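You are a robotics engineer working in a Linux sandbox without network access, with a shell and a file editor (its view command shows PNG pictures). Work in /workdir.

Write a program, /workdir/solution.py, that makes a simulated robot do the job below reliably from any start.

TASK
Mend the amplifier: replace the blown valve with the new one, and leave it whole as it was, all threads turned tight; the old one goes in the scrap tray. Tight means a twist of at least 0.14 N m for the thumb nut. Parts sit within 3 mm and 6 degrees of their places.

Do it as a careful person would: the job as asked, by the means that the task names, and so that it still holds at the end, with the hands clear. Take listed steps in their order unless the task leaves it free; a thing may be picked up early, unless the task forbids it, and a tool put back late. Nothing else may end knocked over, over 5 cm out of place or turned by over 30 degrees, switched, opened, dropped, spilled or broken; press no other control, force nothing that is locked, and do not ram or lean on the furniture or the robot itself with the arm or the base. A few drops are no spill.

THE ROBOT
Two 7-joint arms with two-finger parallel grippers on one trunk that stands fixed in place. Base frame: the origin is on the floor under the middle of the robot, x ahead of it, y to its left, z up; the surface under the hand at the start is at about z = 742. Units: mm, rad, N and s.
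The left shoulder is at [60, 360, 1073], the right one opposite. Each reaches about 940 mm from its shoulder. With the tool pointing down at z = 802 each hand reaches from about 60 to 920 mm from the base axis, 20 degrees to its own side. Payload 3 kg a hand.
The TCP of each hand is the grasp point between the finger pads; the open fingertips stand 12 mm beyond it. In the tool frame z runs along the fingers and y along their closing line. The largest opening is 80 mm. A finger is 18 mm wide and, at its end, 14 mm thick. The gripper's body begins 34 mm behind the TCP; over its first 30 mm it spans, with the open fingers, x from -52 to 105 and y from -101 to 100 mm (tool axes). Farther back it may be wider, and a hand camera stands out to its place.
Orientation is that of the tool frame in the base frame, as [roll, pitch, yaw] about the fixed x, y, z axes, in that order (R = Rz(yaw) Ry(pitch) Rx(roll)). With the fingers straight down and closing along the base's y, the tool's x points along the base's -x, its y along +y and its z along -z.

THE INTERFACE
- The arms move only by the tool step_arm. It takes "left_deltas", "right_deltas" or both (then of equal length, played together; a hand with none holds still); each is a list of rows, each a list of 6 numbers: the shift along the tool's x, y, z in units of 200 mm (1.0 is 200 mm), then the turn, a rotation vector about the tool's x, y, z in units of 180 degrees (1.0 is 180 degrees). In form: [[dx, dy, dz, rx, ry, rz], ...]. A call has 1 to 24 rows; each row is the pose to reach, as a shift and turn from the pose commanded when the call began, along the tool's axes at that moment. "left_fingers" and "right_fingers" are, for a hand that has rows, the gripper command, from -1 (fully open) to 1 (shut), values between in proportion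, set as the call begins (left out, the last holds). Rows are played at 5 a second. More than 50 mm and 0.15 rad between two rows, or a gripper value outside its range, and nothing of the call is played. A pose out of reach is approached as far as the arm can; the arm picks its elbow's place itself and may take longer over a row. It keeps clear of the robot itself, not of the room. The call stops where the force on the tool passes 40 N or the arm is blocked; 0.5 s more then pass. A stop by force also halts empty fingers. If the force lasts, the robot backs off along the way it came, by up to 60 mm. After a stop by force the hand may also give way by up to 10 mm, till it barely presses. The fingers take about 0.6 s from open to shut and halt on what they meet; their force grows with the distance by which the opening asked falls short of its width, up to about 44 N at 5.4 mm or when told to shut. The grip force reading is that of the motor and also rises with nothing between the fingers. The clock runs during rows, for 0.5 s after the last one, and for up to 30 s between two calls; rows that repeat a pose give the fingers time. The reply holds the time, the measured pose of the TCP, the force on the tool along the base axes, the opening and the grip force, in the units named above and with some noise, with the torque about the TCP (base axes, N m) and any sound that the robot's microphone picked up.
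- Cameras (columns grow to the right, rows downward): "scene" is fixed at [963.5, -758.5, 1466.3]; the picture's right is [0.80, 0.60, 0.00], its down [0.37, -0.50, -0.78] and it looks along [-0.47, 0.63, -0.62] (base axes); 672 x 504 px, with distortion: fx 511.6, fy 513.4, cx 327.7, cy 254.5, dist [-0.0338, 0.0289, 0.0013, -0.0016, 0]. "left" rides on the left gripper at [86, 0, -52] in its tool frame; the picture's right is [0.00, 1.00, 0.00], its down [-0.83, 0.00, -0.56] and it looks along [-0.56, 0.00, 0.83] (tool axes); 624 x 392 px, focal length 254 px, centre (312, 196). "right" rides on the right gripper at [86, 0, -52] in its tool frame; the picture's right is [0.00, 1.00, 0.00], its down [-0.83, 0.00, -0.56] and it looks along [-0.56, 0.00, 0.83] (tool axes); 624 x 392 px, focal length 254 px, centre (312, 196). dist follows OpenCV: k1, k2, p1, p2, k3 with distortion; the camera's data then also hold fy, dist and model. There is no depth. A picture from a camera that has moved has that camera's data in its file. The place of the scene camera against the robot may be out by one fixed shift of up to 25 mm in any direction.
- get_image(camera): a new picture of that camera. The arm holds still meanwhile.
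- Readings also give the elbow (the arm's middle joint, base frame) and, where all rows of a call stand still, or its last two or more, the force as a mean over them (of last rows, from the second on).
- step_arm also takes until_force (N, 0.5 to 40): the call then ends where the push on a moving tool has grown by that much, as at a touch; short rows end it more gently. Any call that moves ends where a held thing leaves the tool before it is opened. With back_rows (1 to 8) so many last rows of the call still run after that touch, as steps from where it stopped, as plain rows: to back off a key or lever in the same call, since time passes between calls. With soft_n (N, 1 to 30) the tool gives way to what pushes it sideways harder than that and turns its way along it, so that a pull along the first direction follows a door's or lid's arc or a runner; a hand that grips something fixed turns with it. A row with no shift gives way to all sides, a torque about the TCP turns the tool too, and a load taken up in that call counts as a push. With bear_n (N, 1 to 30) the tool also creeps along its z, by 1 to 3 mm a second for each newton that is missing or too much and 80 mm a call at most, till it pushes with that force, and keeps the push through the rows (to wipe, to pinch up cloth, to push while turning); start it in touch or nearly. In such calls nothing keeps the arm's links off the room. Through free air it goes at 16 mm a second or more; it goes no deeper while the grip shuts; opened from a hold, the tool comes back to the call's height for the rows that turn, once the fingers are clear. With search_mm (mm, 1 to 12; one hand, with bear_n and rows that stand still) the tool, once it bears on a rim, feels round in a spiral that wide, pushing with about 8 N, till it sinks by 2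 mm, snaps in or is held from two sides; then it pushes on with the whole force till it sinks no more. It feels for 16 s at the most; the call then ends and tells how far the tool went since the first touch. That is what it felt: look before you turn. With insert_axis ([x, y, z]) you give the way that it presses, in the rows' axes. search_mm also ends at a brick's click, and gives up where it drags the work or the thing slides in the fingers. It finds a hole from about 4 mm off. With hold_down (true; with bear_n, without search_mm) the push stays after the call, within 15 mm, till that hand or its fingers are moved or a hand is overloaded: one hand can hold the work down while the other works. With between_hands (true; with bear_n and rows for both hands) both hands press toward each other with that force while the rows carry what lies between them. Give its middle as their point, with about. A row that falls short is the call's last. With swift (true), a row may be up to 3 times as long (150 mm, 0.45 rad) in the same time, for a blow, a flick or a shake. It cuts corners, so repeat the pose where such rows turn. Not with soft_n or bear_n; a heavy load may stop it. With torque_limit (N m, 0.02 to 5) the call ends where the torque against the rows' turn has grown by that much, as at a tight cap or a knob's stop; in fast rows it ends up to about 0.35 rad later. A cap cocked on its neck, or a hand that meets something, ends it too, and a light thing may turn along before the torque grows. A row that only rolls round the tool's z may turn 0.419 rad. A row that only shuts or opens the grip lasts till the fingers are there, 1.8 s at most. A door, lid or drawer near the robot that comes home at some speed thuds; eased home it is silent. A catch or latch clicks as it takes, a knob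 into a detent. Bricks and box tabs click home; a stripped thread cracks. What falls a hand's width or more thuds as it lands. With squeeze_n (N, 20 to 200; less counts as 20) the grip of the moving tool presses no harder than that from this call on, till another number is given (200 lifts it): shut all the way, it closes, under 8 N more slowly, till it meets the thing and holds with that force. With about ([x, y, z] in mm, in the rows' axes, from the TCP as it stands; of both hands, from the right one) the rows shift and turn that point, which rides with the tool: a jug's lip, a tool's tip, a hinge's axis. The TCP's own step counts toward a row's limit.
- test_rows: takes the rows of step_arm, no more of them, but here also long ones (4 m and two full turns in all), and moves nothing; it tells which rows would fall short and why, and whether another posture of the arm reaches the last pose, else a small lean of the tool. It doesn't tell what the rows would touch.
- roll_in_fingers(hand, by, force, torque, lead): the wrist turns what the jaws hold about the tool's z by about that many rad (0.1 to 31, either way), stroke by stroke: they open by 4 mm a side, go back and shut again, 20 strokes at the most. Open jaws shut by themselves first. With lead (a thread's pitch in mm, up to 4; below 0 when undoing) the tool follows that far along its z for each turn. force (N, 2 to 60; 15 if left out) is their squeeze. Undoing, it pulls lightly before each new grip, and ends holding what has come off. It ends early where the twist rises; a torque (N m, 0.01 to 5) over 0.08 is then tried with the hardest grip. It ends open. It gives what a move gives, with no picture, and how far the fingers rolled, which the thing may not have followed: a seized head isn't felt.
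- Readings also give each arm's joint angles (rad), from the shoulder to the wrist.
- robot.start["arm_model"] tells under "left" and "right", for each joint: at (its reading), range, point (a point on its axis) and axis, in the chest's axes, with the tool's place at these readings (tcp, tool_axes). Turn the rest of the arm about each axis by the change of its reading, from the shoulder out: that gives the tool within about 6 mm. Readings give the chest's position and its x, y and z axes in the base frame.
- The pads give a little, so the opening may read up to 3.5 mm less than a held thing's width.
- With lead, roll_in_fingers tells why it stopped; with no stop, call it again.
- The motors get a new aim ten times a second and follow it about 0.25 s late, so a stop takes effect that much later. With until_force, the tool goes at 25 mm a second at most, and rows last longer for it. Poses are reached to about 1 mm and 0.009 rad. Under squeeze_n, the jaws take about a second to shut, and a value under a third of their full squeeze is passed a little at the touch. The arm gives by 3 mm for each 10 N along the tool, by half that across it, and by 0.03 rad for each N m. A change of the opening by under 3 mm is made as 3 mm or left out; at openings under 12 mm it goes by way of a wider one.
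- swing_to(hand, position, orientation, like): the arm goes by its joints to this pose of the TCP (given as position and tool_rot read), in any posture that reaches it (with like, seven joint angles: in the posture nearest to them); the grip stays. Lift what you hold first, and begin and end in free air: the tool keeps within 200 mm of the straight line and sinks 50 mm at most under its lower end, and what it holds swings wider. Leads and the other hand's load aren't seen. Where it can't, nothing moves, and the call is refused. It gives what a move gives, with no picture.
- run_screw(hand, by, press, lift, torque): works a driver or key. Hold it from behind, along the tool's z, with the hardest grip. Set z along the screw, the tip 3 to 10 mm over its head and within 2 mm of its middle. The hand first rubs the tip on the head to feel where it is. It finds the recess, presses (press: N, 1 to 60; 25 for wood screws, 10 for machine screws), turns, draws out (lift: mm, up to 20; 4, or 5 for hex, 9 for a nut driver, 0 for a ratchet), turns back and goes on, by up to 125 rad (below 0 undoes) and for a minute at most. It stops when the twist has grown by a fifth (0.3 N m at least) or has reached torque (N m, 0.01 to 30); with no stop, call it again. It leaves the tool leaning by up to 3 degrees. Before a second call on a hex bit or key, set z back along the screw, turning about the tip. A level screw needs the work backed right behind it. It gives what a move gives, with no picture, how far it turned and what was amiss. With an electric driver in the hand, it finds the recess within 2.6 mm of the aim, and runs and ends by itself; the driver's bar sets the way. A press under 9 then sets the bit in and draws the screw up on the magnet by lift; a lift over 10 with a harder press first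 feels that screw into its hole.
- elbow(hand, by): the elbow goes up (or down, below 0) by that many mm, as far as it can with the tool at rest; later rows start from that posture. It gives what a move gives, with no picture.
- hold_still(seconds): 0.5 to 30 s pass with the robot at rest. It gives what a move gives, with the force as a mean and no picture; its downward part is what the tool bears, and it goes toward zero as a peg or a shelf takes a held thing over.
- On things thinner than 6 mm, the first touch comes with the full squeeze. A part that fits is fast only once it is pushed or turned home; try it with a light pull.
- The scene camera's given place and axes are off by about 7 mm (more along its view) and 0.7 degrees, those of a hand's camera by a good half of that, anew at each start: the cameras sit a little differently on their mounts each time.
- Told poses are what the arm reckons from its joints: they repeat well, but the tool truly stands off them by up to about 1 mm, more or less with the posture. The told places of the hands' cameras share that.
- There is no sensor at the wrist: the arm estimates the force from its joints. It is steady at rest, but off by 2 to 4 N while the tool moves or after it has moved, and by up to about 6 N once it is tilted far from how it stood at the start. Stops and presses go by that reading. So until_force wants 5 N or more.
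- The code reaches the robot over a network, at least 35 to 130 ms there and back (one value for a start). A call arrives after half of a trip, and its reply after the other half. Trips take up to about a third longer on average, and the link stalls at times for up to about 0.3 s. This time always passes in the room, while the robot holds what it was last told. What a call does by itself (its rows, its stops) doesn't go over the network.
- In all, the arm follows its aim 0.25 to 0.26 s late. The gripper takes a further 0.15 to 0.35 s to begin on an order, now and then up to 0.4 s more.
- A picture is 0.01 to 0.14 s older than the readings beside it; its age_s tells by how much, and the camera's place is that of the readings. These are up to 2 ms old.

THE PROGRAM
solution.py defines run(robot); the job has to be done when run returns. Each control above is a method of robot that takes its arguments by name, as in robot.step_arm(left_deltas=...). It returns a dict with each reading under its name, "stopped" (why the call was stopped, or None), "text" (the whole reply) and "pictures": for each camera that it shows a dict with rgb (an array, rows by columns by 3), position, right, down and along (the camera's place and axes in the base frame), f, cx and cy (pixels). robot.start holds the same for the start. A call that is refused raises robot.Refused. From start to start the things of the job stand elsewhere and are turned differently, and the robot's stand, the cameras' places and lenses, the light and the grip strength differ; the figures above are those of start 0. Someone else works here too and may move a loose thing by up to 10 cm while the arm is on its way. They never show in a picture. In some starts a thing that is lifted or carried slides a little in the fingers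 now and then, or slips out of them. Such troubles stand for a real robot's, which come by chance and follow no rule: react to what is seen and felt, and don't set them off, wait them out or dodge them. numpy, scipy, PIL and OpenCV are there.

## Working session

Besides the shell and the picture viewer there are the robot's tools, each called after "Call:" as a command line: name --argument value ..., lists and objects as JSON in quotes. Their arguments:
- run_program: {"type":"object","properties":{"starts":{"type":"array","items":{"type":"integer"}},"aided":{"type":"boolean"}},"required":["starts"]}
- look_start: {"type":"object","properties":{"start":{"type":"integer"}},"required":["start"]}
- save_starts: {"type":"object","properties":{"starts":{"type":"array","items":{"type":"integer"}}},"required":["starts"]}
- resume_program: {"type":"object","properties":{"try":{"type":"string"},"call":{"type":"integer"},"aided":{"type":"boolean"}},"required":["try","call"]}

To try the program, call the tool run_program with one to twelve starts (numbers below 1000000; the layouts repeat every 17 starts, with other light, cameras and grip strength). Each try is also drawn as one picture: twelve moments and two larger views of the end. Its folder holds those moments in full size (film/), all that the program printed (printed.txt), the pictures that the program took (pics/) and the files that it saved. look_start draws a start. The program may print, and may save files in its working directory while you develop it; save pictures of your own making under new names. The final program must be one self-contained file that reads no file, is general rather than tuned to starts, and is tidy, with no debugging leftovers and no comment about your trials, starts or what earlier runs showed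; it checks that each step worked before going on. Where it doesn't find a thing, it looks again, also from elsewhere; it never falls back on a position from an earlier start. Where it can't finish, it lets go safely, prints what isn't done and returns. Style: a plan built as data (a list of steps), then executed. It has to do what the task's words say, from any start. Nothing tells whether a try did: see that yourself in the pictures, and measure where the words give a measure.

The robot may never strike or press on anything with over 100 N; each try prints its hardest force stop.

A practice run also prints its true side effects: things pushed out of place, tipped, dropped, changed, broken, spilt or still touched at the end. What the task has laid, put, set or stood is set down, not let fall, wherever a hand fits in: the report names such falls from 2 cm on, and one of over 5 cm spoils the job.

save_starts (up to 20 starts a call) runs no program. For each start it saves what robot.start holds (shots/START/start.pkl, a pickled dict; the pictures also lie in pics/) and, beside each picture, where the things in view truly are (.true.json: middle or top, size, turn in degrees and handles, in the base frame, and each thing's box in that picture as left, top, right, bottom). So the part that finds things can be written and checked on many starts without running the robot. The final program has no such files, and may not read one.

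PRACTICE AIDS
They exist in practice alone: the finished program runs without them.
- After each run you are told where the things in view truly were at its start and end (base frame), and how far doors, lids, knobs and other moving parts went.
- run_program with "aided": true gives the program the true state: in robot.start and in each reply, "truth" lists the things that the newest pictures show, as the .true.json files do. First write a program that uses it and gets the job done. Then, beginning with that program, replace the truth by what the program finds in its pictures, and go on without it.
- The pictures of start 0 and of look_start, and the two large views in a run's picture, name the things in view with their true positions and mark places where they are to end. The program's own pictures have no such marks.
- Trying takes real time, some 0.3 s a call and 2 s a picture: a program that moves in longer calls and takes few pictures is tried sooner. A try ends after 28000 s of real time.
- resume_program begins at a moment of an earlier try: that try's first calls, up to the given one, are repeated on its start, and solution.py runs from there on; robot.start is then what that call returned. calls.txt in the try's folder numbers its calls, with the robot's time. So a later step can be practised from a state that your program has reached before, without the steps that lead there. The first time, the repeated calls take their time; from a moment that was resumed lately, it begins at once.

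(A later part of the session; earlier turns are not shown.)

View /workdir/v/scenes0.png

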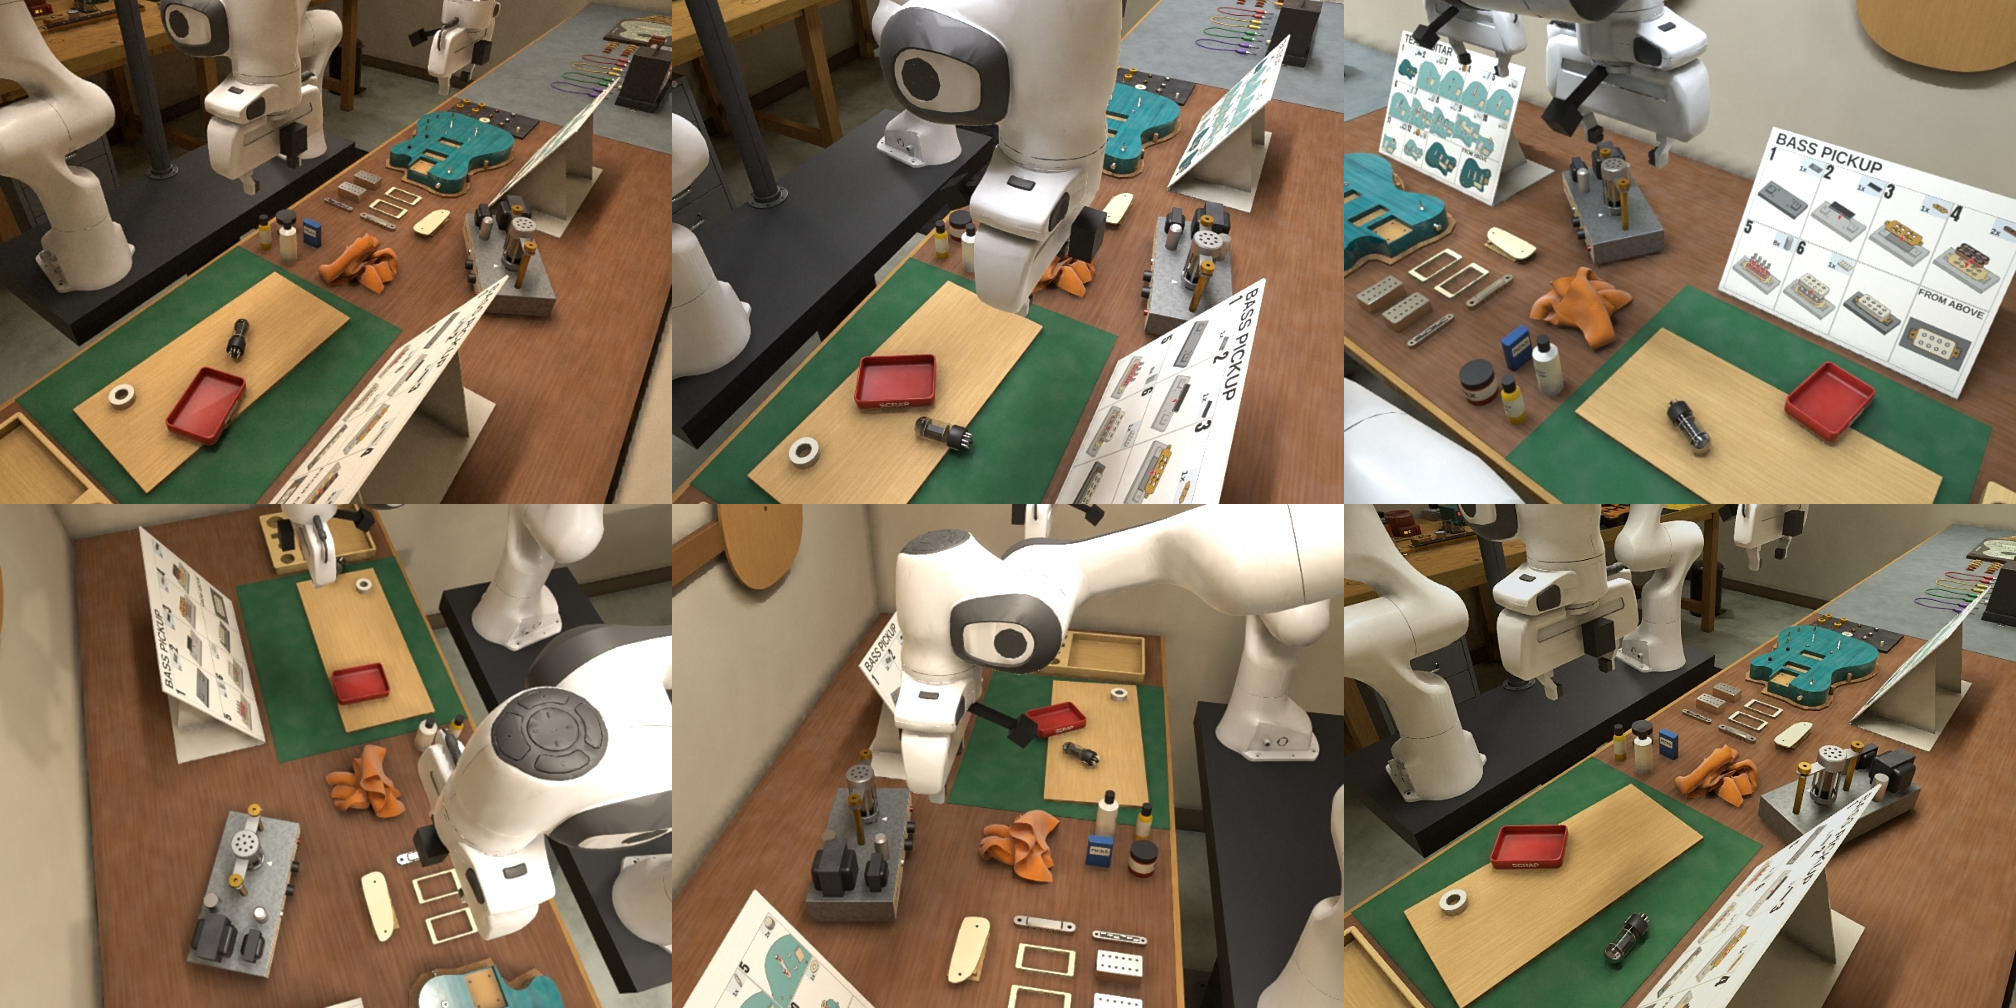

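View /workdir/v/scenes1.png

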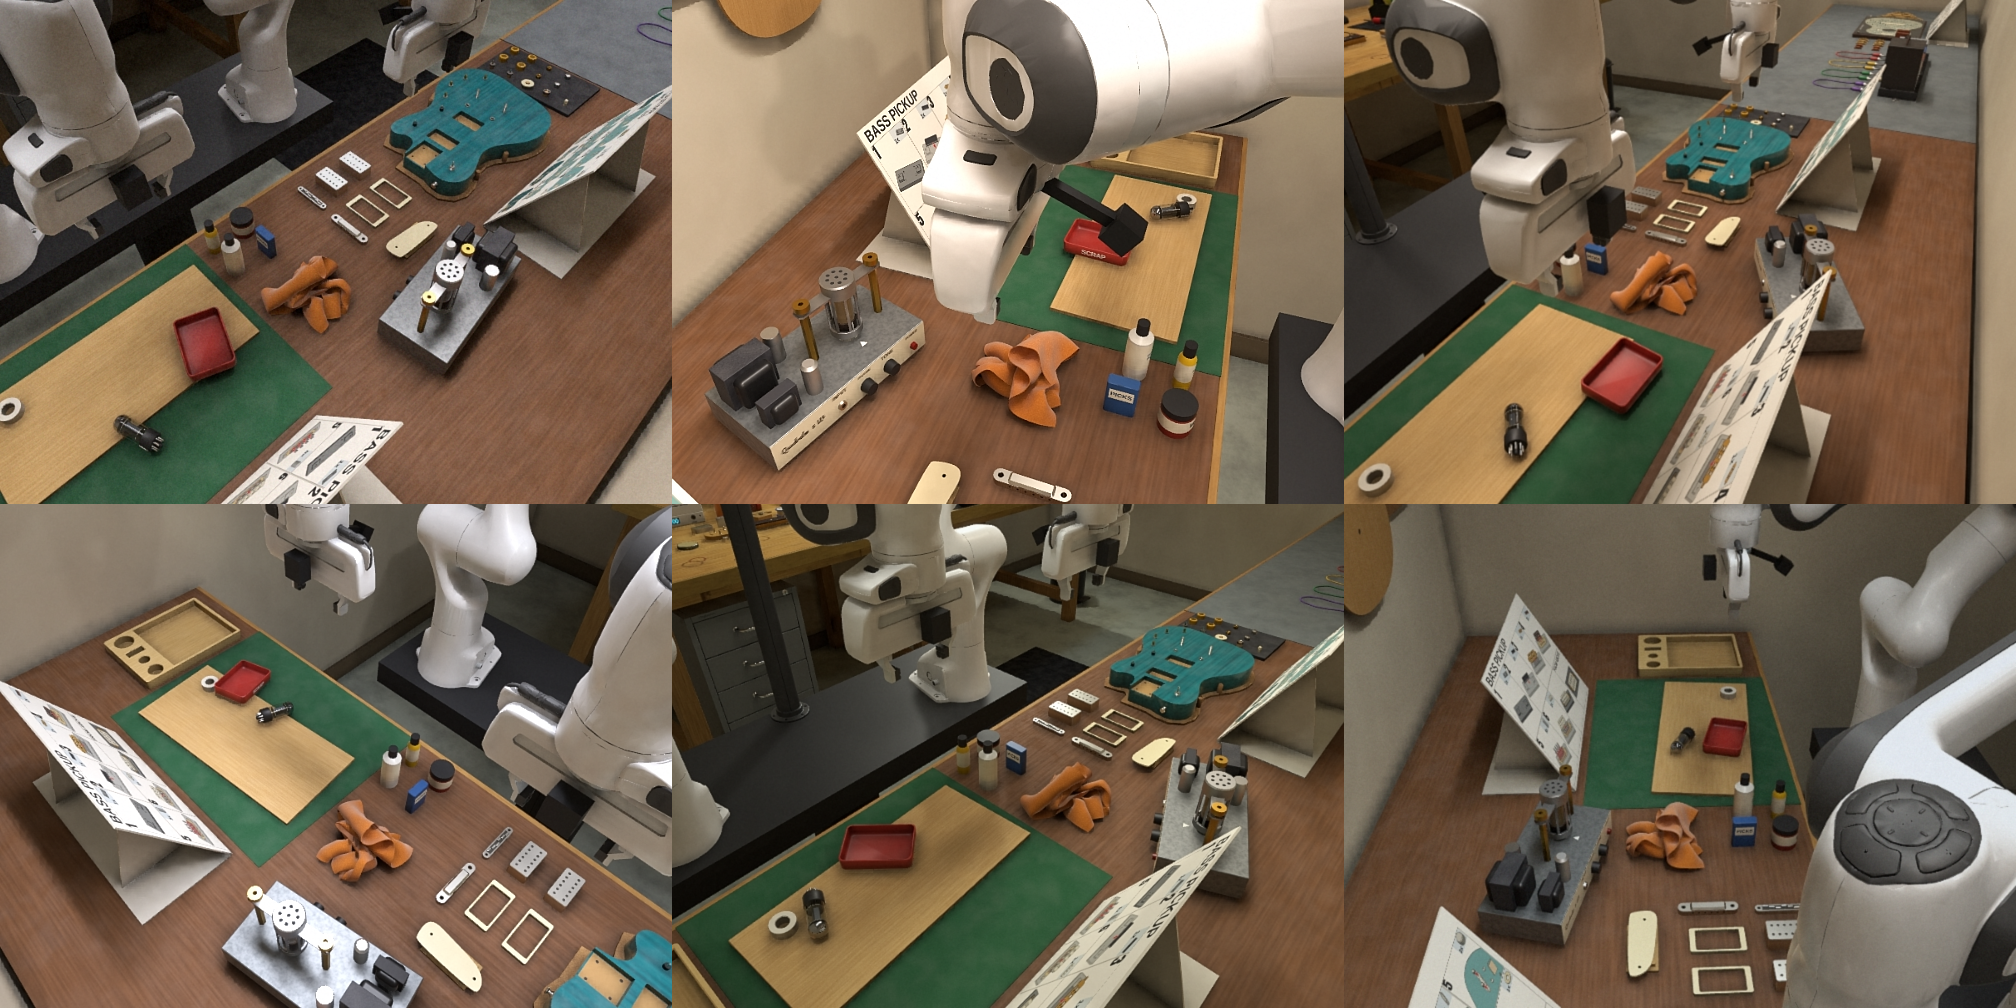

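View /workdir/v/scenes2.png

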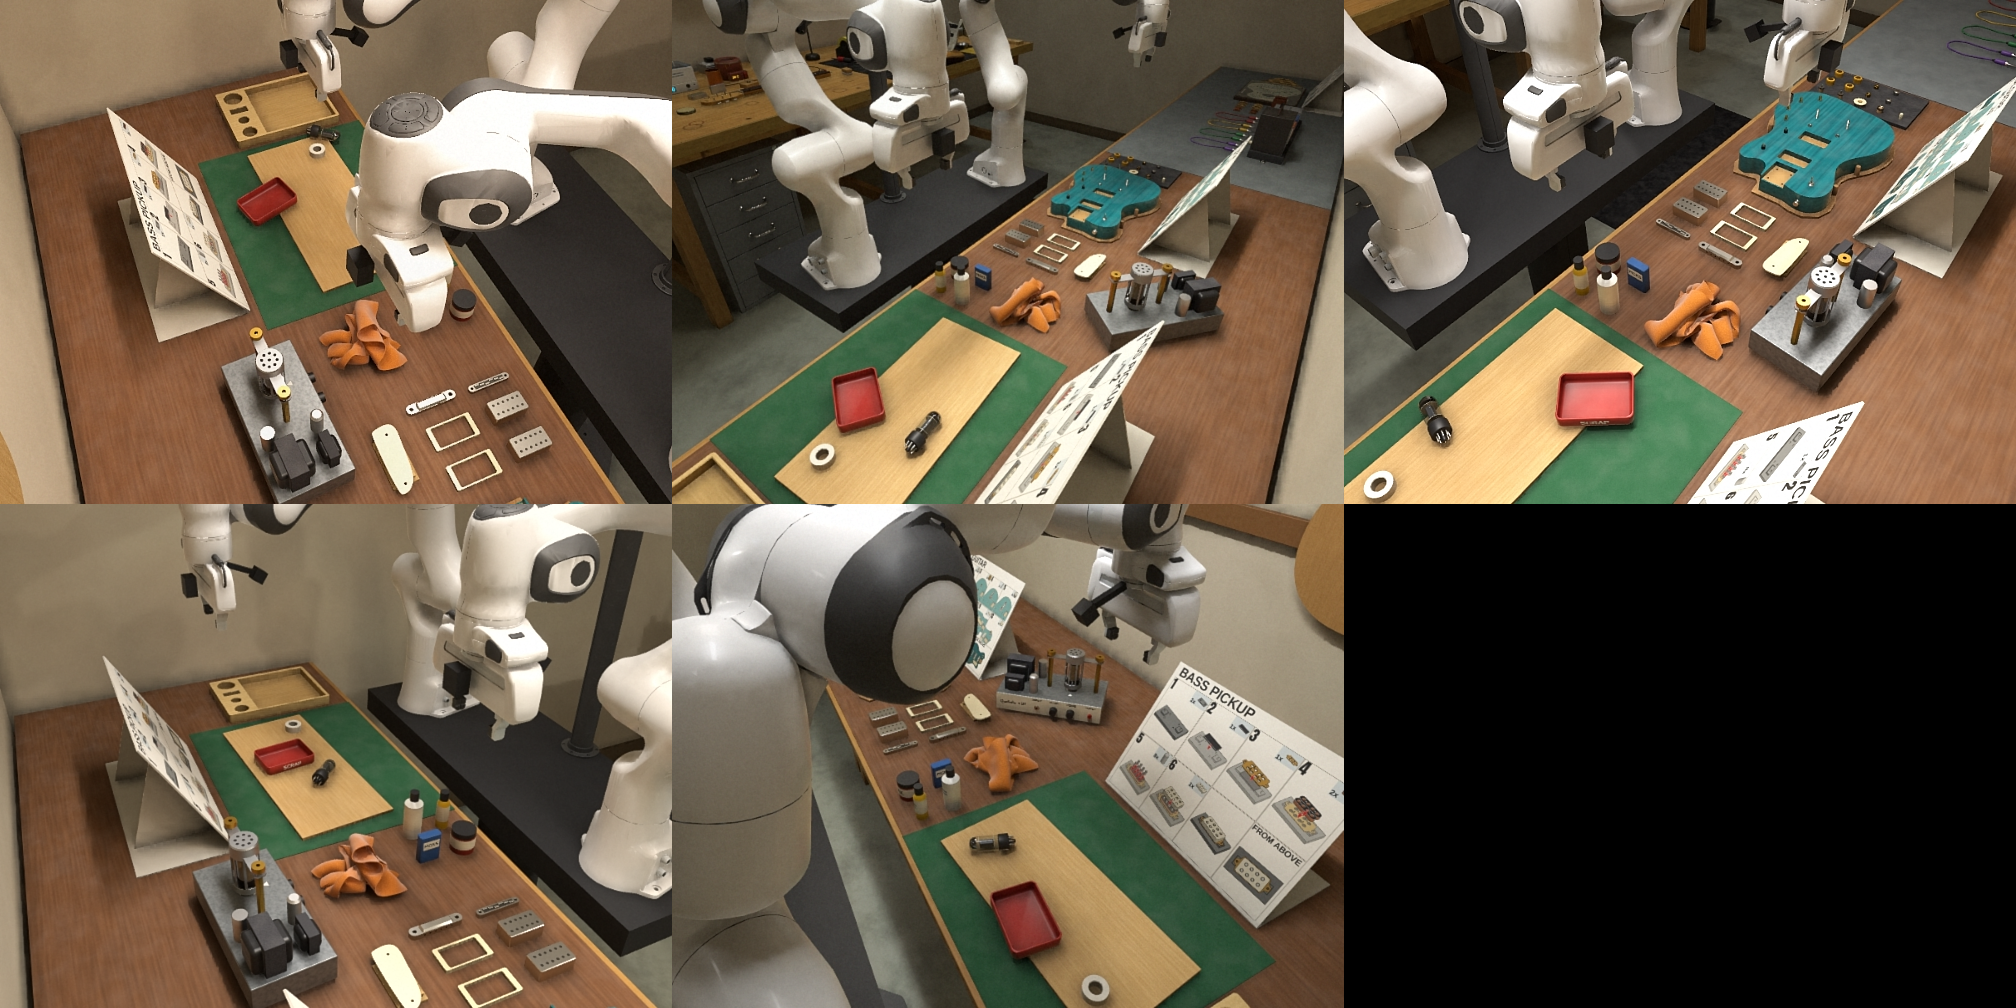

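```bash
cd /workdir; mkdir -p dev; cat > dev/lib0.py <<'E'
import math, pickle, time
import numpy as np
import cv2
from scipy.spatial.transform import Rotation as Rot

def rpy(a): return Rot.from_euler('xyz', a).as_matrix()
def rv(v): return Rot.from_rotvec(v).as_matrix()
def down(yaw): return rv([0,0,yaw]) @ np.diag([-1.,1,-1])
def unit(v):
    v=np.asarray(v,float); return v/np.linalg.norm(v)
CAMP=np.array([86.,0,-52]); CAMR=np.array([[0,1,0],[-0.8274,0,-0.5616],[-0.5616,0,0.8274]]).T

class B:
    def __init__(s,robot):
        s.r=robot; s.last=robot.start; s.n=0; s.log=[]
    def pose(s,h): return np.array(s.last[h+'_position'],float), rpy(s.last[h+'_tool_rot'])
    def call(s,name,**k):
        o=getattr(s.r,name)(**k)
        if 'left_position' in o: s.last=o
        return o
    def say(s,h,tag=''):
        o=s.last
        print(tag,'t',o['clock'],h,o[h+'_position'],o[h+'_tool_rot'],'F',o[h+'_force'],'T',o[h+'_wrist_torque'],'w',o[h+'_grip_width'],o[h+'_finger_force'],'q',o[h+'_joint angles'],'STOP' if o['stopped'] else '',o['stopped'] or '')
    def move(s,h,p,R=None,step=40,astep=0.13,fingers=None,hold=0,**k):
        for it in range(6):
            p0,R0=s.pose(h)
            if R is None: R=R0
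            d=R0.T@(np.asarray(p,float)-p0); w=Rot.from_matrix(R0.T@R).as_rotvec()
            n=max(1,math.ceil(np.linalg.norm(d)/step),math.ceil(np.linalg.norm(w)/astep))
            rows=[list(np.r_[d/200,w/math.pi]*(i+1)/n) for i in range(n)]
            rows+= [rows[-1]]*hold
            a={h+'_deltas':[[float(x) for x in r] for r in rows[:24]]}
            if fingers is not None: a[h+'_fingers']=fingers
            o=s.call('step_arm',**a,**k)
            if len(rows)<=24 or o['stopped']: return o
    def grip(s,h,width,rows=1,**k):
        return s.call('step_arm',**{h+'_deltas':[[0]*6]*rows,h+'_fingers':float(np.clip(1-width/40,-1,1))},**k)
    def pic(s,c,tag=''):
        o=s.call('get_image',camera=c)
        pickle.dump(o,open(f'p{s.n:02d}_{c}_{tag}.pkl','wb')); s.n+=1
        return o['pictures'][c]
    def look(s,h,target,dist,R,tag='',cam=True):
        c=np.asarray(target,float)-dist*(R@CAMR[:,2])
        s.move(h,c-R@CAMP,R); s.say(h,tag)
        if cam: return s.pic(h,tag)
def truth(o,name):
    t=o['truth']
    if isinstance(t,dict): t=t.get('things',t)
    return [x for x in t if x['name']==name]
E
cat > dev/e1.py <<'E'
def run(robot):
    b=B(robot)
    print([m for m in dir(robot) if not m.startswith('_')])
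    print(robot.start['truth'])
    cage=np.array(truth(robot.start,'valve cage')[0]['centre']); yaw=math.radians(truth(robot.start,'valve cage')[0]['yaw'])
    v=np.array(truth(robot.start,'new valve')[0]['centre']); vy=math.radians(truth(robot.start,'new valve')[0]['yaw'])
    a=yaw+math.pi/2
    o=b.move('left',[cage[0],cage[1],1050],down(a)); print(o['text']); print(list(o.keys()), list(o.get('pictures',{}).keys()))
    b.pic('left','a')
    b.move('left',[cage[0],cage[1],940],down(a)); b.say('left'); b.pic('left','b')
    R=down(a)@rv([0,-0.5,0])
    b.look('left',cage+[0,0,10],170,R,'c')
    R=down(a)@rv([0,0.55,0])
    b.move('left',[cage[0],cage[1],1000],down(a))
    b.look('left',cage+[0,0,40],120,R,'d')
    b.move('left',[cage[0],cage[1],1050],down(a))
    b.move('right',[v[0],v[1],900],down(0)); b.pic('right','e')
    b.move('right',[v[0],v[1],800],down(0)); b.pic('right','f')
    b.move('right',[v[0],v[1],800],down(-1.2)); b.pic('right','g')
    b.move('right',[v[0],v[1],800],down(1.2)); b.pic('right','h')
    b.move('right',[v[0],v[1],900],down(0));
    b.move('right',[410,-550,800],down(0)); b.pic('right','i')
E
cat dev/lib0.py dev/e1.py > solution.py
```

```text
(no output)
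```

Call:
run_program --starts '[0]' --aided true

```text
start 0: the program ran to its end; ended at 24 s after 21 calls; force stops 0; side effects: none; picture: runs/002_start0/film.png
truly, at the start (base frame, mm): valve amplifier middle [765.0, 165.0, 817.0], turned -59.0 degrees; valve cage middle [798.0, 124.0, 856.0], turned -59.0 degrees; new valve middle [465.0, -335.0, 765.0], turned -154.0 degrees; thumb nut middle [766.0, 177.0, 893.0], turned -59.0 degrees; thumb nut middle [830.0, 71.0, 893.0], turned -59.0 degrees; blown valve middle [798.0, 124.0, 842.0], turned -59.0 degrees; scrap tray top [523.0, -465.0, 754.0], turned 107.0 degrees; finger guard middle [566.0, 229.0, 755.0], turned -90.0 degrees; plywood job board middle [469.0, -378.0, 754.0], turned -94.0 degrees; guard rest middle [567.0, 230.0, 747.0], turned -90.0 degrees; polish bottle middle [370.0, -80.0, 792.0], turned -90.0 degrees; tailpiece middle [457.0, 155.0, 747.0], turned -90.0 degrees; scrap tray middle [523.0, -465.0, 762.0], turned 107.0 degrees; pickup ring middle [447.0, 221.0, 744.0], turned -90.0 degrees; pickup ring middle [447.0, 297.0, 744.0], turned -90.0 degrees; leaflet middle [799.0, -380.0, 873.0], turned -90.0 degrees
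truly, at the end (base frame, mm): valve amplifier middle [765.0, 165.0, 817.0], turned -59.0 degrees; valve cage middle [798.0, 124.0, 856.0], turned -59.0 degrees; new valve middle [465.0, -335.0, 765.0], turned -154.0 degrees; thumb nut middle [766.0, 177.0, 893.0], turned -59.0 degrees; thumb nut middle [830.0, 71.0, 893.0], turned -59.0 degrees; blown valve middle [798.0, 124.0, 842.0], turned -59.0 degrees; scrap tray top [523.0, -465.0, 754.0], turned 107.0 degrees; scrap tray middle [523.0, -465.0, 762.0], turned 107.0 degrees; plywood job board middle [469.0, -378.0, 754.0], turned -94.0 degrees; maple caddy middle [435.0, -758.0, 753.0], turned -90.0 degrees; finger guard middle [566.0, 229.0, 755.0], turned -90.0 degrees; guard rest middle [567.0, 230.0, 747.0], turned -90.0 degrees; leaflet middle [799.0, -380.0, 873.0], turned -90.0 degrees; orange duster middle [520.0, -18.0, 762.0], its own corners [[569.0, 14.0, 741.0], [595.0, -58.0, 743.0], [475.0, 12.0, 771.0], [455.0, 55.0, 741.0]], 20% lying open
0, 36.0, 104.0], 'yaw': -90.0, 'tilt': 0, 'foot_top_z': [740.0, 844.0]}, {'name': 'tailpiece', 'centre': [457.0, 155.0, 747.0], 'size': [18.0, 101.0, 15.0], 'yaw': -90.0, 'tilt': 0, 'foot_top_z': [740.0, 755.0]}, {'name': 'scrap tray', 'centre': [523.0, -465.0, 762.0], 'size': [120.0, 85.0, 24.0], 'yaw': 107.0, 'tilt': 0, 'foot_top_z': [750.0, 774.0]}, {'name': 'pickup ring', 'centre': [447.0, 221.0, 744.0], 'size': [46.0, 89.0, 8.0], 'yaw': -90.0, 'tilt': 0, 'foot_top_z': [740.0, 748.0]}, {'name': 'pickup ring', 'centre': [447.0, 297.0, 744.0], 'size': [46.0, 89.0, 8.0], 'yaw': -90.0, 'tilt': 0, 'foot_top_z': [740.0, 748.0]}, {'name': 'leaflet', 'centre': [799.0, -380.0, 873.0], 'size': [420.0, 193.0, 265.0], 'yaw': -90.0, 'tilt': 0, 'foot_top_z': [740.0,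 1005.0]}]
clock: 2.1
left_position: [798.0, 123.8, 1049.4]
left_tool_rot: [3.138, 0.002, -2.597]
left_force: [-1.6, -0.5, 0.8]
left_wrist_torque: [0.01, -0.27, -0.12]
left_grip_width: 79.9
left_finger_force: 0.1
left_joint angles: [0.297, 0.888, 0.03, 0.771, -0.026, 1.484, 0.862]
left_elbow: [344.0, 270.9, 1207.8]
right_position: [511.1, -263.3, 1090.7]
right_tool_rot: [-3.14, 0.0, -3.141]
right_force: [-0.3, -0.9, -1.6]
right_wrist_torque: [0.19, -0.08, -0.02]
right_grip_width: 79.9
right_finger_force: 0.0
right_joint angles: [0.113, -0.276, 0.093, 2.318, 0.026, 1.098, 0.19]
right_elbow: [51.9, -353.1, 1399.1]
left joints allow a turn about the tool's z of: [4.712, -1.222]
chest position: [0.1, -0.2, 1072.8]
chest axes: [[1.0, -0.0001, -0.0001], [0.0001, 1.0, 0.0001], [0.0001, -0.0001, 1.0]]
['stopped', 'text', 'clock', 'left_position', 'left_tool_rot', 'left_force', 'left_wrist_torque', 'left_grip_width', 'left_finger_force', 'left_joint angles', 'left_elbow', 'right_position', 'right_tool_rot', 'right_force', 'right_wrist_torque', 'right_grip_width', 'right_finger_force', 'right_joint angles', 'right_elbow', "left joints allow a turn about the tool's z of", 'chest position', 'chest axes', 'truth', 'pictures'] []
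 t 3.4 left [797.9, 123.6, 940.7] [-3.138, 0.002, -2.599] F [-0.8, -0.6, 0.4] T [0.0, -0.09, -0.01] w 79.9 0.1 q [0.293, 0.892, 0.028, 1.044, -0.021, 1.203, 0.862]  
c t 5.0 left [754.3, 97.5, 939.7] [-3.138, 0.494, -2.604] F [-0.3, -0.5, 0.5] T [0.14, -0.08, -0.06] w 79.9 0.1 q [0.609, 0.628, -0.232, 1.623, -0.442, 0.66, 1.293]  
d t 7.7 left [804.9, 129.0, 983.9] [3.138, -0.113, -2.602] F [-0.3, -1.0, -0.1] T [0.08, 0.03, -0.16] w 79.9 0.1 q [0.267, 1.15, 0.047, 0.452, 0.038, 1.62, 0.826]
```

```bash
cd /workdir; ls -R runs/002_start0 | head -70; cat runs/002_start0/calls.txt | cut -c1-200; head -c 600 runs/002_start0/printed.txt; cat > dev/mont.py <<'E'
import sys,glob
from PIL import Image
def mont(files,out,cols=2,scale=1.0,crop=None):
    ims=[Image.open(f).convert('RGB') for f in files]
    if crop: ims=[i.crop(crop) for i in ims]
    ims=[i.resize((int(i.width*scale),int(i.height*scale)),Image.BICUBIC) for i in ims]
    w=max(i.width for i in ims);h=max(i.height for i in ims)
    W=Image.new('RGB',(w*cols,h*((len(ims)+cols-1)//cols)))
    for k,i in enumerate(ims): W.paste(i,(w*(k%cols),h*(k//cols)))
    W.save(out)
if __name__=='__main__':
    out,cols,scale=sys.argv[1],int(sys.argv[2]),float(sys.argv[3])
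    rest=sys.argv[4:]; crop=None
    if ',' in rest[0]: crop=tuple(int(x) for x in rest[0].split(',')); rest=rest[1:]
    mont(rest,out,cols,scale,crop)
E
```

```text
runs/002_start0:
calls.txt
film
film.png
p00_left_a.pkl
p01_left_b.pkl
p02_left_c.pkl
p03_left_d.pkl
p04_right_e.pkl
p05_right_f.pkl
p06_right_g.pkl
p07_right_h.pkl
p08_right_i.pkl
pics
printed.txt
solution.py

runs/002_start0/film:
00_0s.png
01_0s.png
02_5s.png
03_5s.png
04_5s.png
05_11s.png
06_11s.png
07_19s.png
08_19s.png
09_19s.png
10_24s.png
11_24s.png

runs/002_start0/pics:
000_left.json
000_left.png
000_right.json
000_right.png
000_scene.json
000_scene.png
002_left.json
002_left.png
004_left.json
004_left.png
006_left.json
006_left.png
010_left.json
010_left.png
014_right.json
014_right.png
016_right.json
016_right.png
018_right.json
018_right.png
021_right.json
021_right.png
024_right.json
024_right.png
1 2.1 s step_arm
2 2.1 s get_image
3 3.4 s step_arm
4 3.5 s get_image
5 5.0 s step_arm
6 5.0 s get_image
7 6.5 s step_arm
8 7.7 s step_arm
9 7.7 s get_image
10 8.9 s step_arm
11 10.6 s step_arm
12 10.7 s get_image
13 11.8 s step_arm
14 11.9 s get_image
15 14.4 s step_arm
16 14.5 s get_image
17 18.8 s step_arm
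18 18.9 s get_image
19 21.5 s step_arm
20 23.4 s step_arm
21 23.5 s get_image
['Refused', 'start']
[{'name': 'valve amplifier', 'centre': [765.0, 165.0, 817.0], 'size': [280.0, 154.0, 154.0], 'yaw': -59.0, 'tilt': 0, 'foot_top_z': [740.0, 893.0]}, {'name': 'valve cage', 'centre': [798.0, 124.0, 856.0], 'size': [146.0, 48.0, 96.0], 'yaw': -59.0, 'tilt': 0, 'foot_top_z': [808.0, 904.0]}, {'name': 'new valve', 'centre': [465.0, -335.0, 765.0], 'size': [32.0, 32.0, 89.0], 'yaw': -154.0, 'tilt': 92, 'foot_top_z': [744.0, 786.0]}, {'name': 'thumb nut', 'centre': [766.0, 177.0, 893.0], 'size': [22.0, 21.0, 13.0], 'yaw': -59.0, 'tilt': 0, 'foot_top_z': [887.0, 900.0]}, {'name':
```

```bash
cd /workdir; P=runs/002_start0/pics; python3 dev/mont.py v/a.png 2 1.5 $P/002_left.png $P/004_left.png $P/006_left.png $P/010_left.png; python3 dev/mont.py v/b.png 2 1.5 $P/016_right.png $P/018_right.png $P/021_right.png $P/024_right.png
```

```text
(no output)
```

View /workdir/v/a.png

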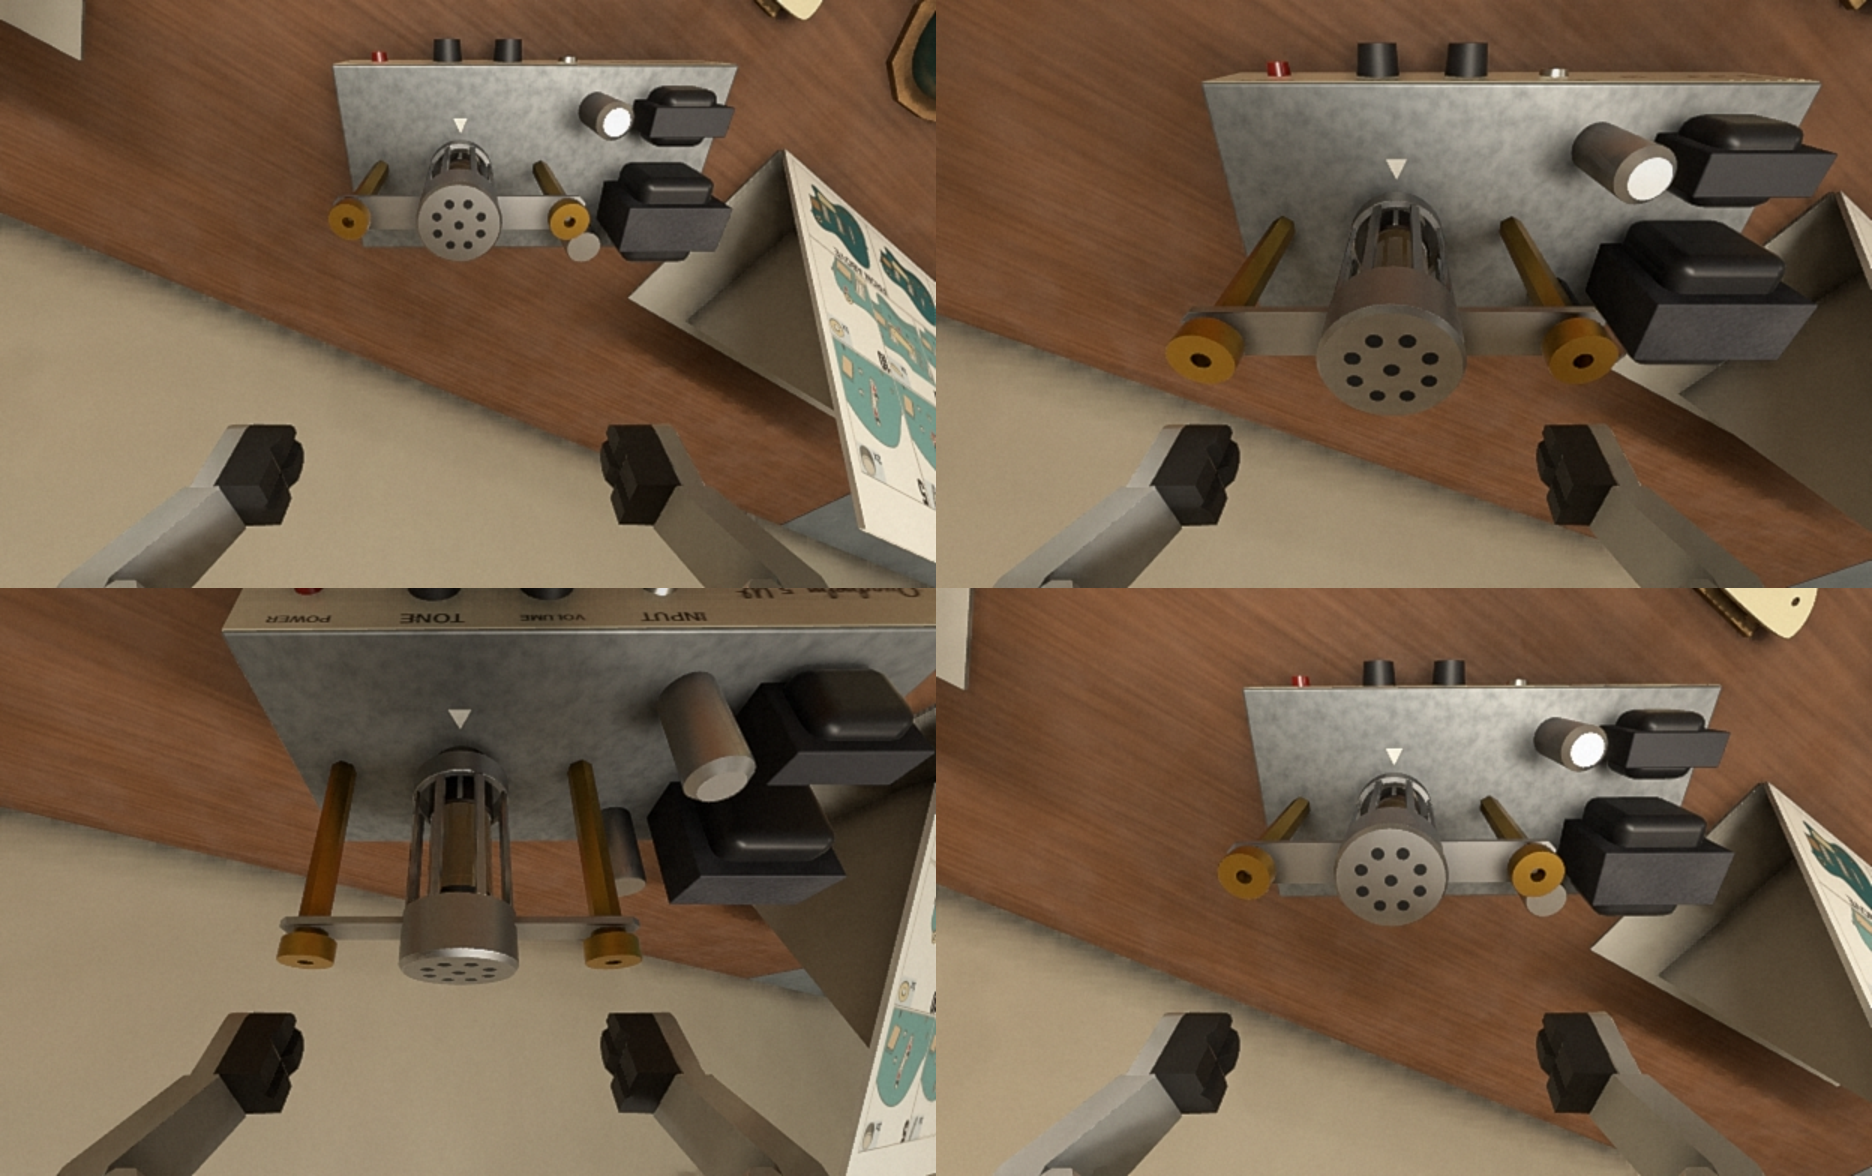

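View /workdir/v/b.png

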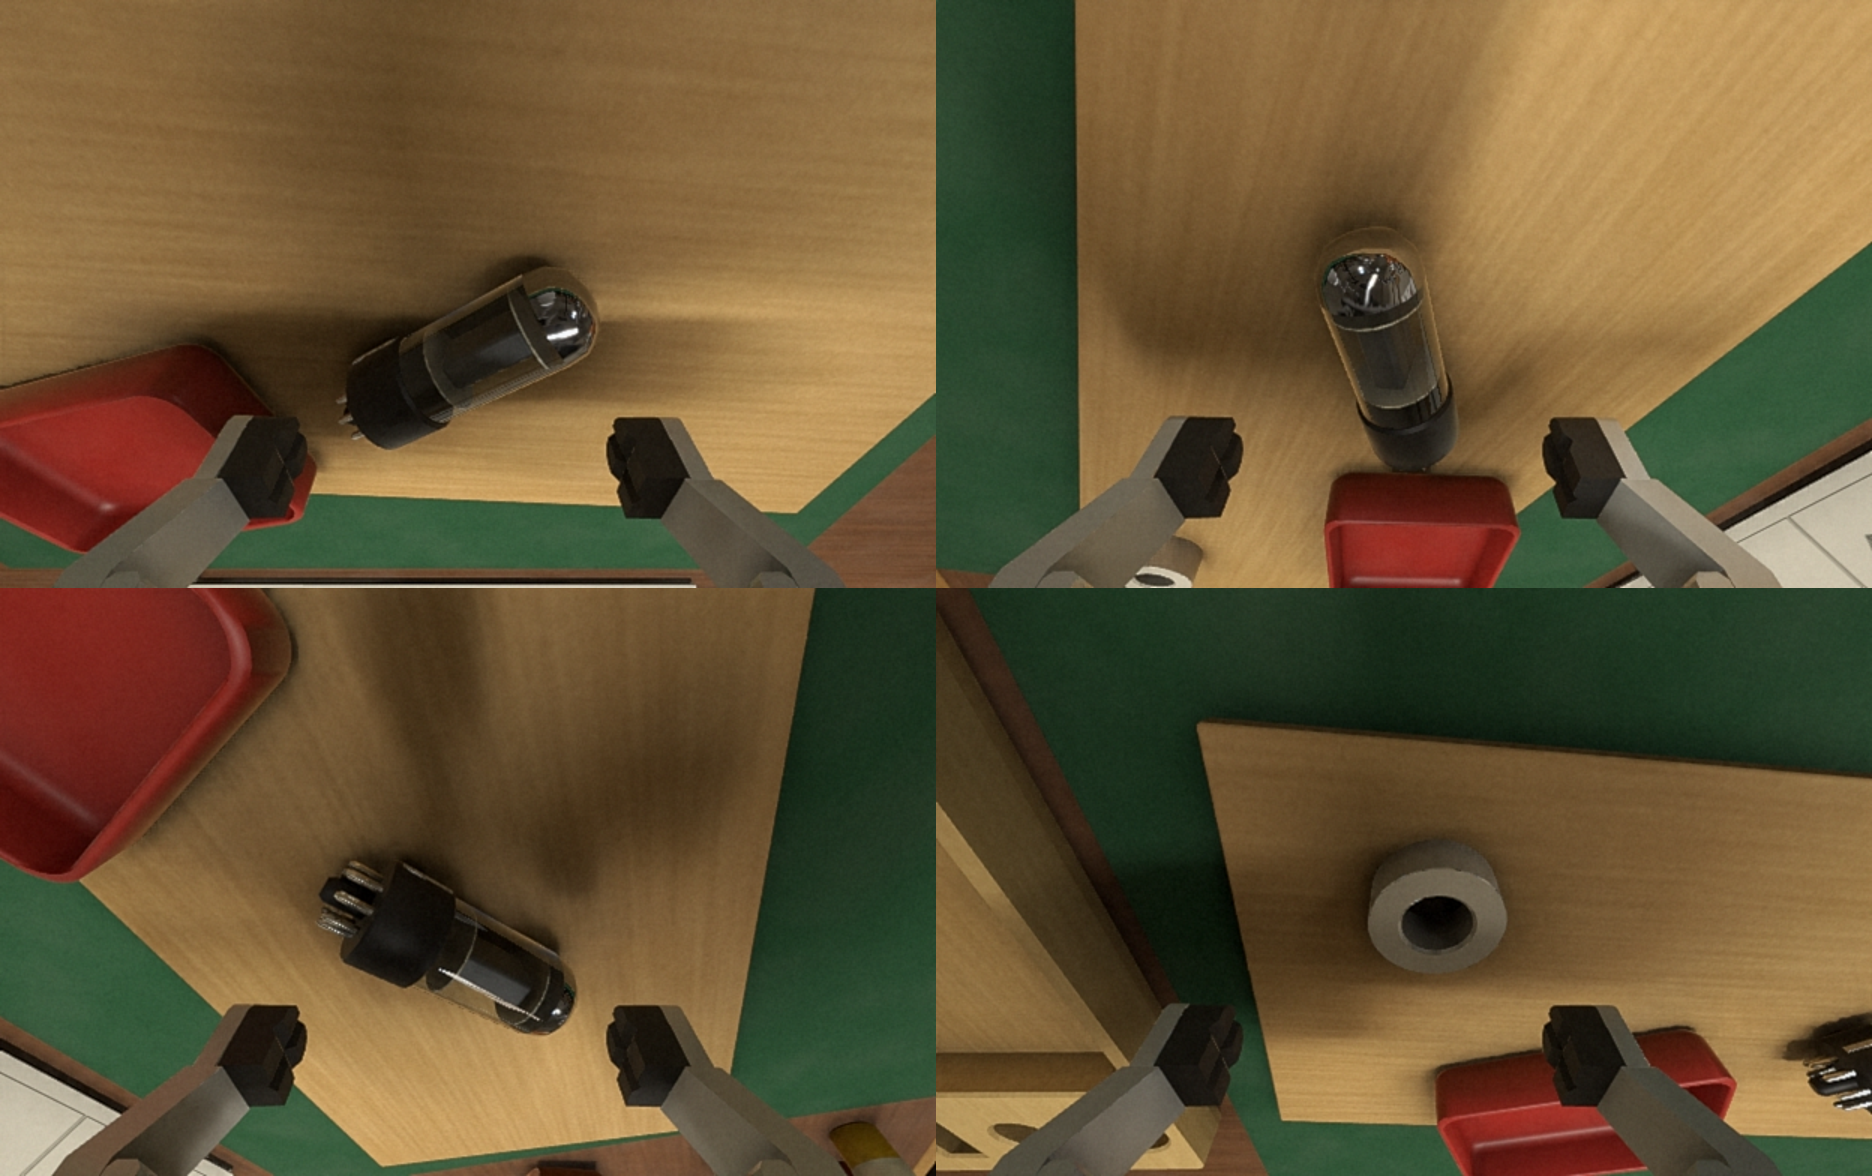

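Call:
save_starts --starts '[17,34,33,50]'

```text
shots/17: start.pkl, pics/000_scene.true.json, pics/000_right.true.json, pics/000_left.true.json
shots/34: start.pkl, pics/000_scene.true.json, pics/000_right.true.json, pics/000_left.true.json
shots/33: start.pkl, pics/000_scene.true.json, pics/000_right.true.json, pics/000_left.true.json
shots/50: start.pkl, pics/000_scene.true.json, pics/000_right.true.json, pics/000_left.true.json
```

```bash
cd /workdir; cat > summ2.py <<'E'
import json,pickle,numpy as np,sys
for s in [0,17,34,16,33,50,7,11]:
    d=pickle.load(open(f'shots/{s}/start.pkl','rb'))
    print('==',s,d['left_position'],d['arm_model']['left']['point'][0],d['arm_model']['right']['point'][0],d['pictures']['scene']['position'],d['pictures']['scene']['f'])
    for t in json.load(open(f'shots/{s}/pics/000_scene.true.json'))['things']:
        if any(w in t['name'] for w in ['new valve','cage','tray']) and 'centre' in t: print('    ',t['name'],t['centre'],t['yaw'])
for s in range(17):
    T=json.load(open(f'shots/{s}/pics/000_scene.true.json'))['things']
    print(s,[(t['name'][:5],int(np.hypot(t['centre'][0]-60,t['centre'][1]-360)),int(np.hypot(t['centre'][0]-60,t['centre'][1]+360))) for t in T if t['name'] in('thumb nut','valve cage','new valve','scrap tray') and 'centre' in t])
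E
python3 summ2.py; P=runs/002_start0/pics; python3 -c "
from PIL import Image
a=Image.open('$P/002_left.png').crop((110,270,230,370)).resize((600,500),Image.BICUBIC)
b=Image.open('$P/006_left.png').crop((170,80,440,280)).resize((810,600),Image.BICUBIC)
W=Image.new('RGB',(1410,600));W.paste(a.point(lambda v:255*(v/255)**0.5),(0,0));W.paste(b.point(lambda v:255*(v/255)**0.6),(600,0));W.save('v/a.png')"
```

```text
== 0 [581.7, 198.1, 1111.2] [60.0, 360.0, 0.0] [60.0, -360.0, 0.0] [ 963.5 -758.5 1466.3] 511.6
     valve cage [798.0, 124.0, 856.0] -59.0
     new valve [465.0, -335.0, 765.0] -154.0
     scrap tray [523.0, -465.0, 762.0] 107.0
== 17 [539.0, 249.9, 1143.0] [60.0, 360.0, 0.0] [60.0, -360.0, 0.0] [ 847.1 -728.6 1569.9] 469.0
     valve cage [798.0, 124.0, 856.0] -59.0
     new valve [465.0, -335.0, 765.0] -154.0
     scrap tray [523.0, -465.0, 762.0] 107.0
== 34 [557.1, 192.0, 1086.3] [60.0, 360.0, 0.0] [60.0, -360.0, 0.0] [ 285.4 1252.4 1866.4] 664.1
     valve cage [798.0, 124.0, 856.0] -59.0
     new valve [465.0, -335.0, 765.0] -154.0
== 16 [525.5, 427.7, 1179.8] [60.0, 360.0, 0.0] [60.0, -360.0, 0.0] [ 165.6 -651.9 1483. ] 500.1
     valve cage [858.0, 277.0, 856.0] -44.0
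     new valve [438.0, -82.0, 765.0] -119.0
== 33 [534.3, 437.3, 1094.7] [60.0, 360.0, 0.0] [60.0, -360.0, 0.0] [ 935.2 -616.4 1555.6] 509.8
     valve cage [858.0, 277.0, 856.0] -44.0
     new valve [438.0, -82.0, 765.0] -119.0
== 50 [291.2, 710.5, 1094.2] [60.0, 360.0, 0.0] [60.0, -360.0, 0.0] [ 752.3 -645.4 1599.9] 488.1
     valve cage [858.0, 277.0, 856.0] -44.0
     new valve [438.0, -83.0, 765.0] -119.0
     scrap tray [412.0, -253.0, 762.0] 82.0
== 7 [484.9, -13.5, 1112.0] [60.0, 360.0, 0.0] [60.0, -360.0, 0.0] [ 342.9  370.6 1452.5] 620.5
     valve cage [778.0, -159.0, 856.0] -107.0
     new valve [373.0, -698.0, 765.0] 114.0
== 11 [423.5, 568.9, 1099.3] [60.0, 360.0, 0.0] [60.0, -360.0, 0.0] [ 544.6  816.4 1594.3] 664.1
     valve cage [713.0, -79.0, 856.0] -104.0
     new valve [474.0, -418.0, 765.0] 144.0
     scrap tray [378.0, -432.0, 762.0] -105.0
0 [('valve', 774, 882), ('new v', 804, 405), ('thumb', 729, 887), ('thumb', 822, 882), ('scrap', 946, 474)]
1 [('valve', 756, 855), ('new v', 827, 464), ('thumb', 725, 880), ('thumb', 789, 834), ('scrap', 732, 358)]
2 [('valve', 766, 754), ('new v', 836, 360), ('thumb', 775, 809), ('thumb', 763, 700)]
3 [('valve', 764, 849), ('new v', 1040, 439), ('thumb', 772, 902), ('thumb', 761, 797), ('scrap', 733, 414)]
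4 [('valve', 780, 879), ('new v', 667, 407), ('thumb', 753, 905), ('thumb', 812, 857), ('scrap', 806, 440)]
5 [('valve', 765, 764), ('new v', 958, 569), ('thumb', 760, 813), ('thumb', 774, 718), ('scrap', 811, 317)]
6 [('valve', 741, 883), ('new v', 879, 522), ('thumb', 718, 914), ('thumb', 767, 856), ('scrap', 710, 498)]
7 [('valve', 885, 745), ('new v', 1103, 460), ('thumb', 867, 780), ('thumb', 907, 714)]
8 [('valve', 783, 895), ('new v', 791, 432), ('thumb', 741, 903), ('thumb', 828, 891), ('scrap', 720, 558)]
9 [('valve', 866, 778), ('new v', 974, 444), ('thumb', 825, 789), ('thumb', 909, 770)]
10 [('valve', 717, 920), ('new v', 734, 344), ('thumb', 685, 940), ('thumb', 753, 904), ('scrap', 584, 370)]
11 [('valve', 786, 710), ('new v', 881, 418), ('thumb', 767, 749), ('thumb', 810, 674), ('scrap', 853, 326)]
12 [('valve', 783, 731), ('new v', 1107, 459), ('thumb', 750, 756), ('thumb', 820, 710), ('scrap', 1031, 541)]
13 [('valve', 831, 724), ('new v', 1098, 561), ('thumb', 839, 778), ('thumb', 828, 671)]
14 [('valve', 814, 747), ('new v', 988, 379), ('thumb', 787, 777), ('thumb', 845, 721)]
15 [('valve', 691, 874), ('new v', 622, 463), ('thumb', 675, 912), ('thumb', 711, 839), ('scrap', 736, 473)]
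16 [('valve', 802, 1021), ('new v', 581, 469), ('thumb', 754, 1014), ('thumb', 851, 1031)]
```

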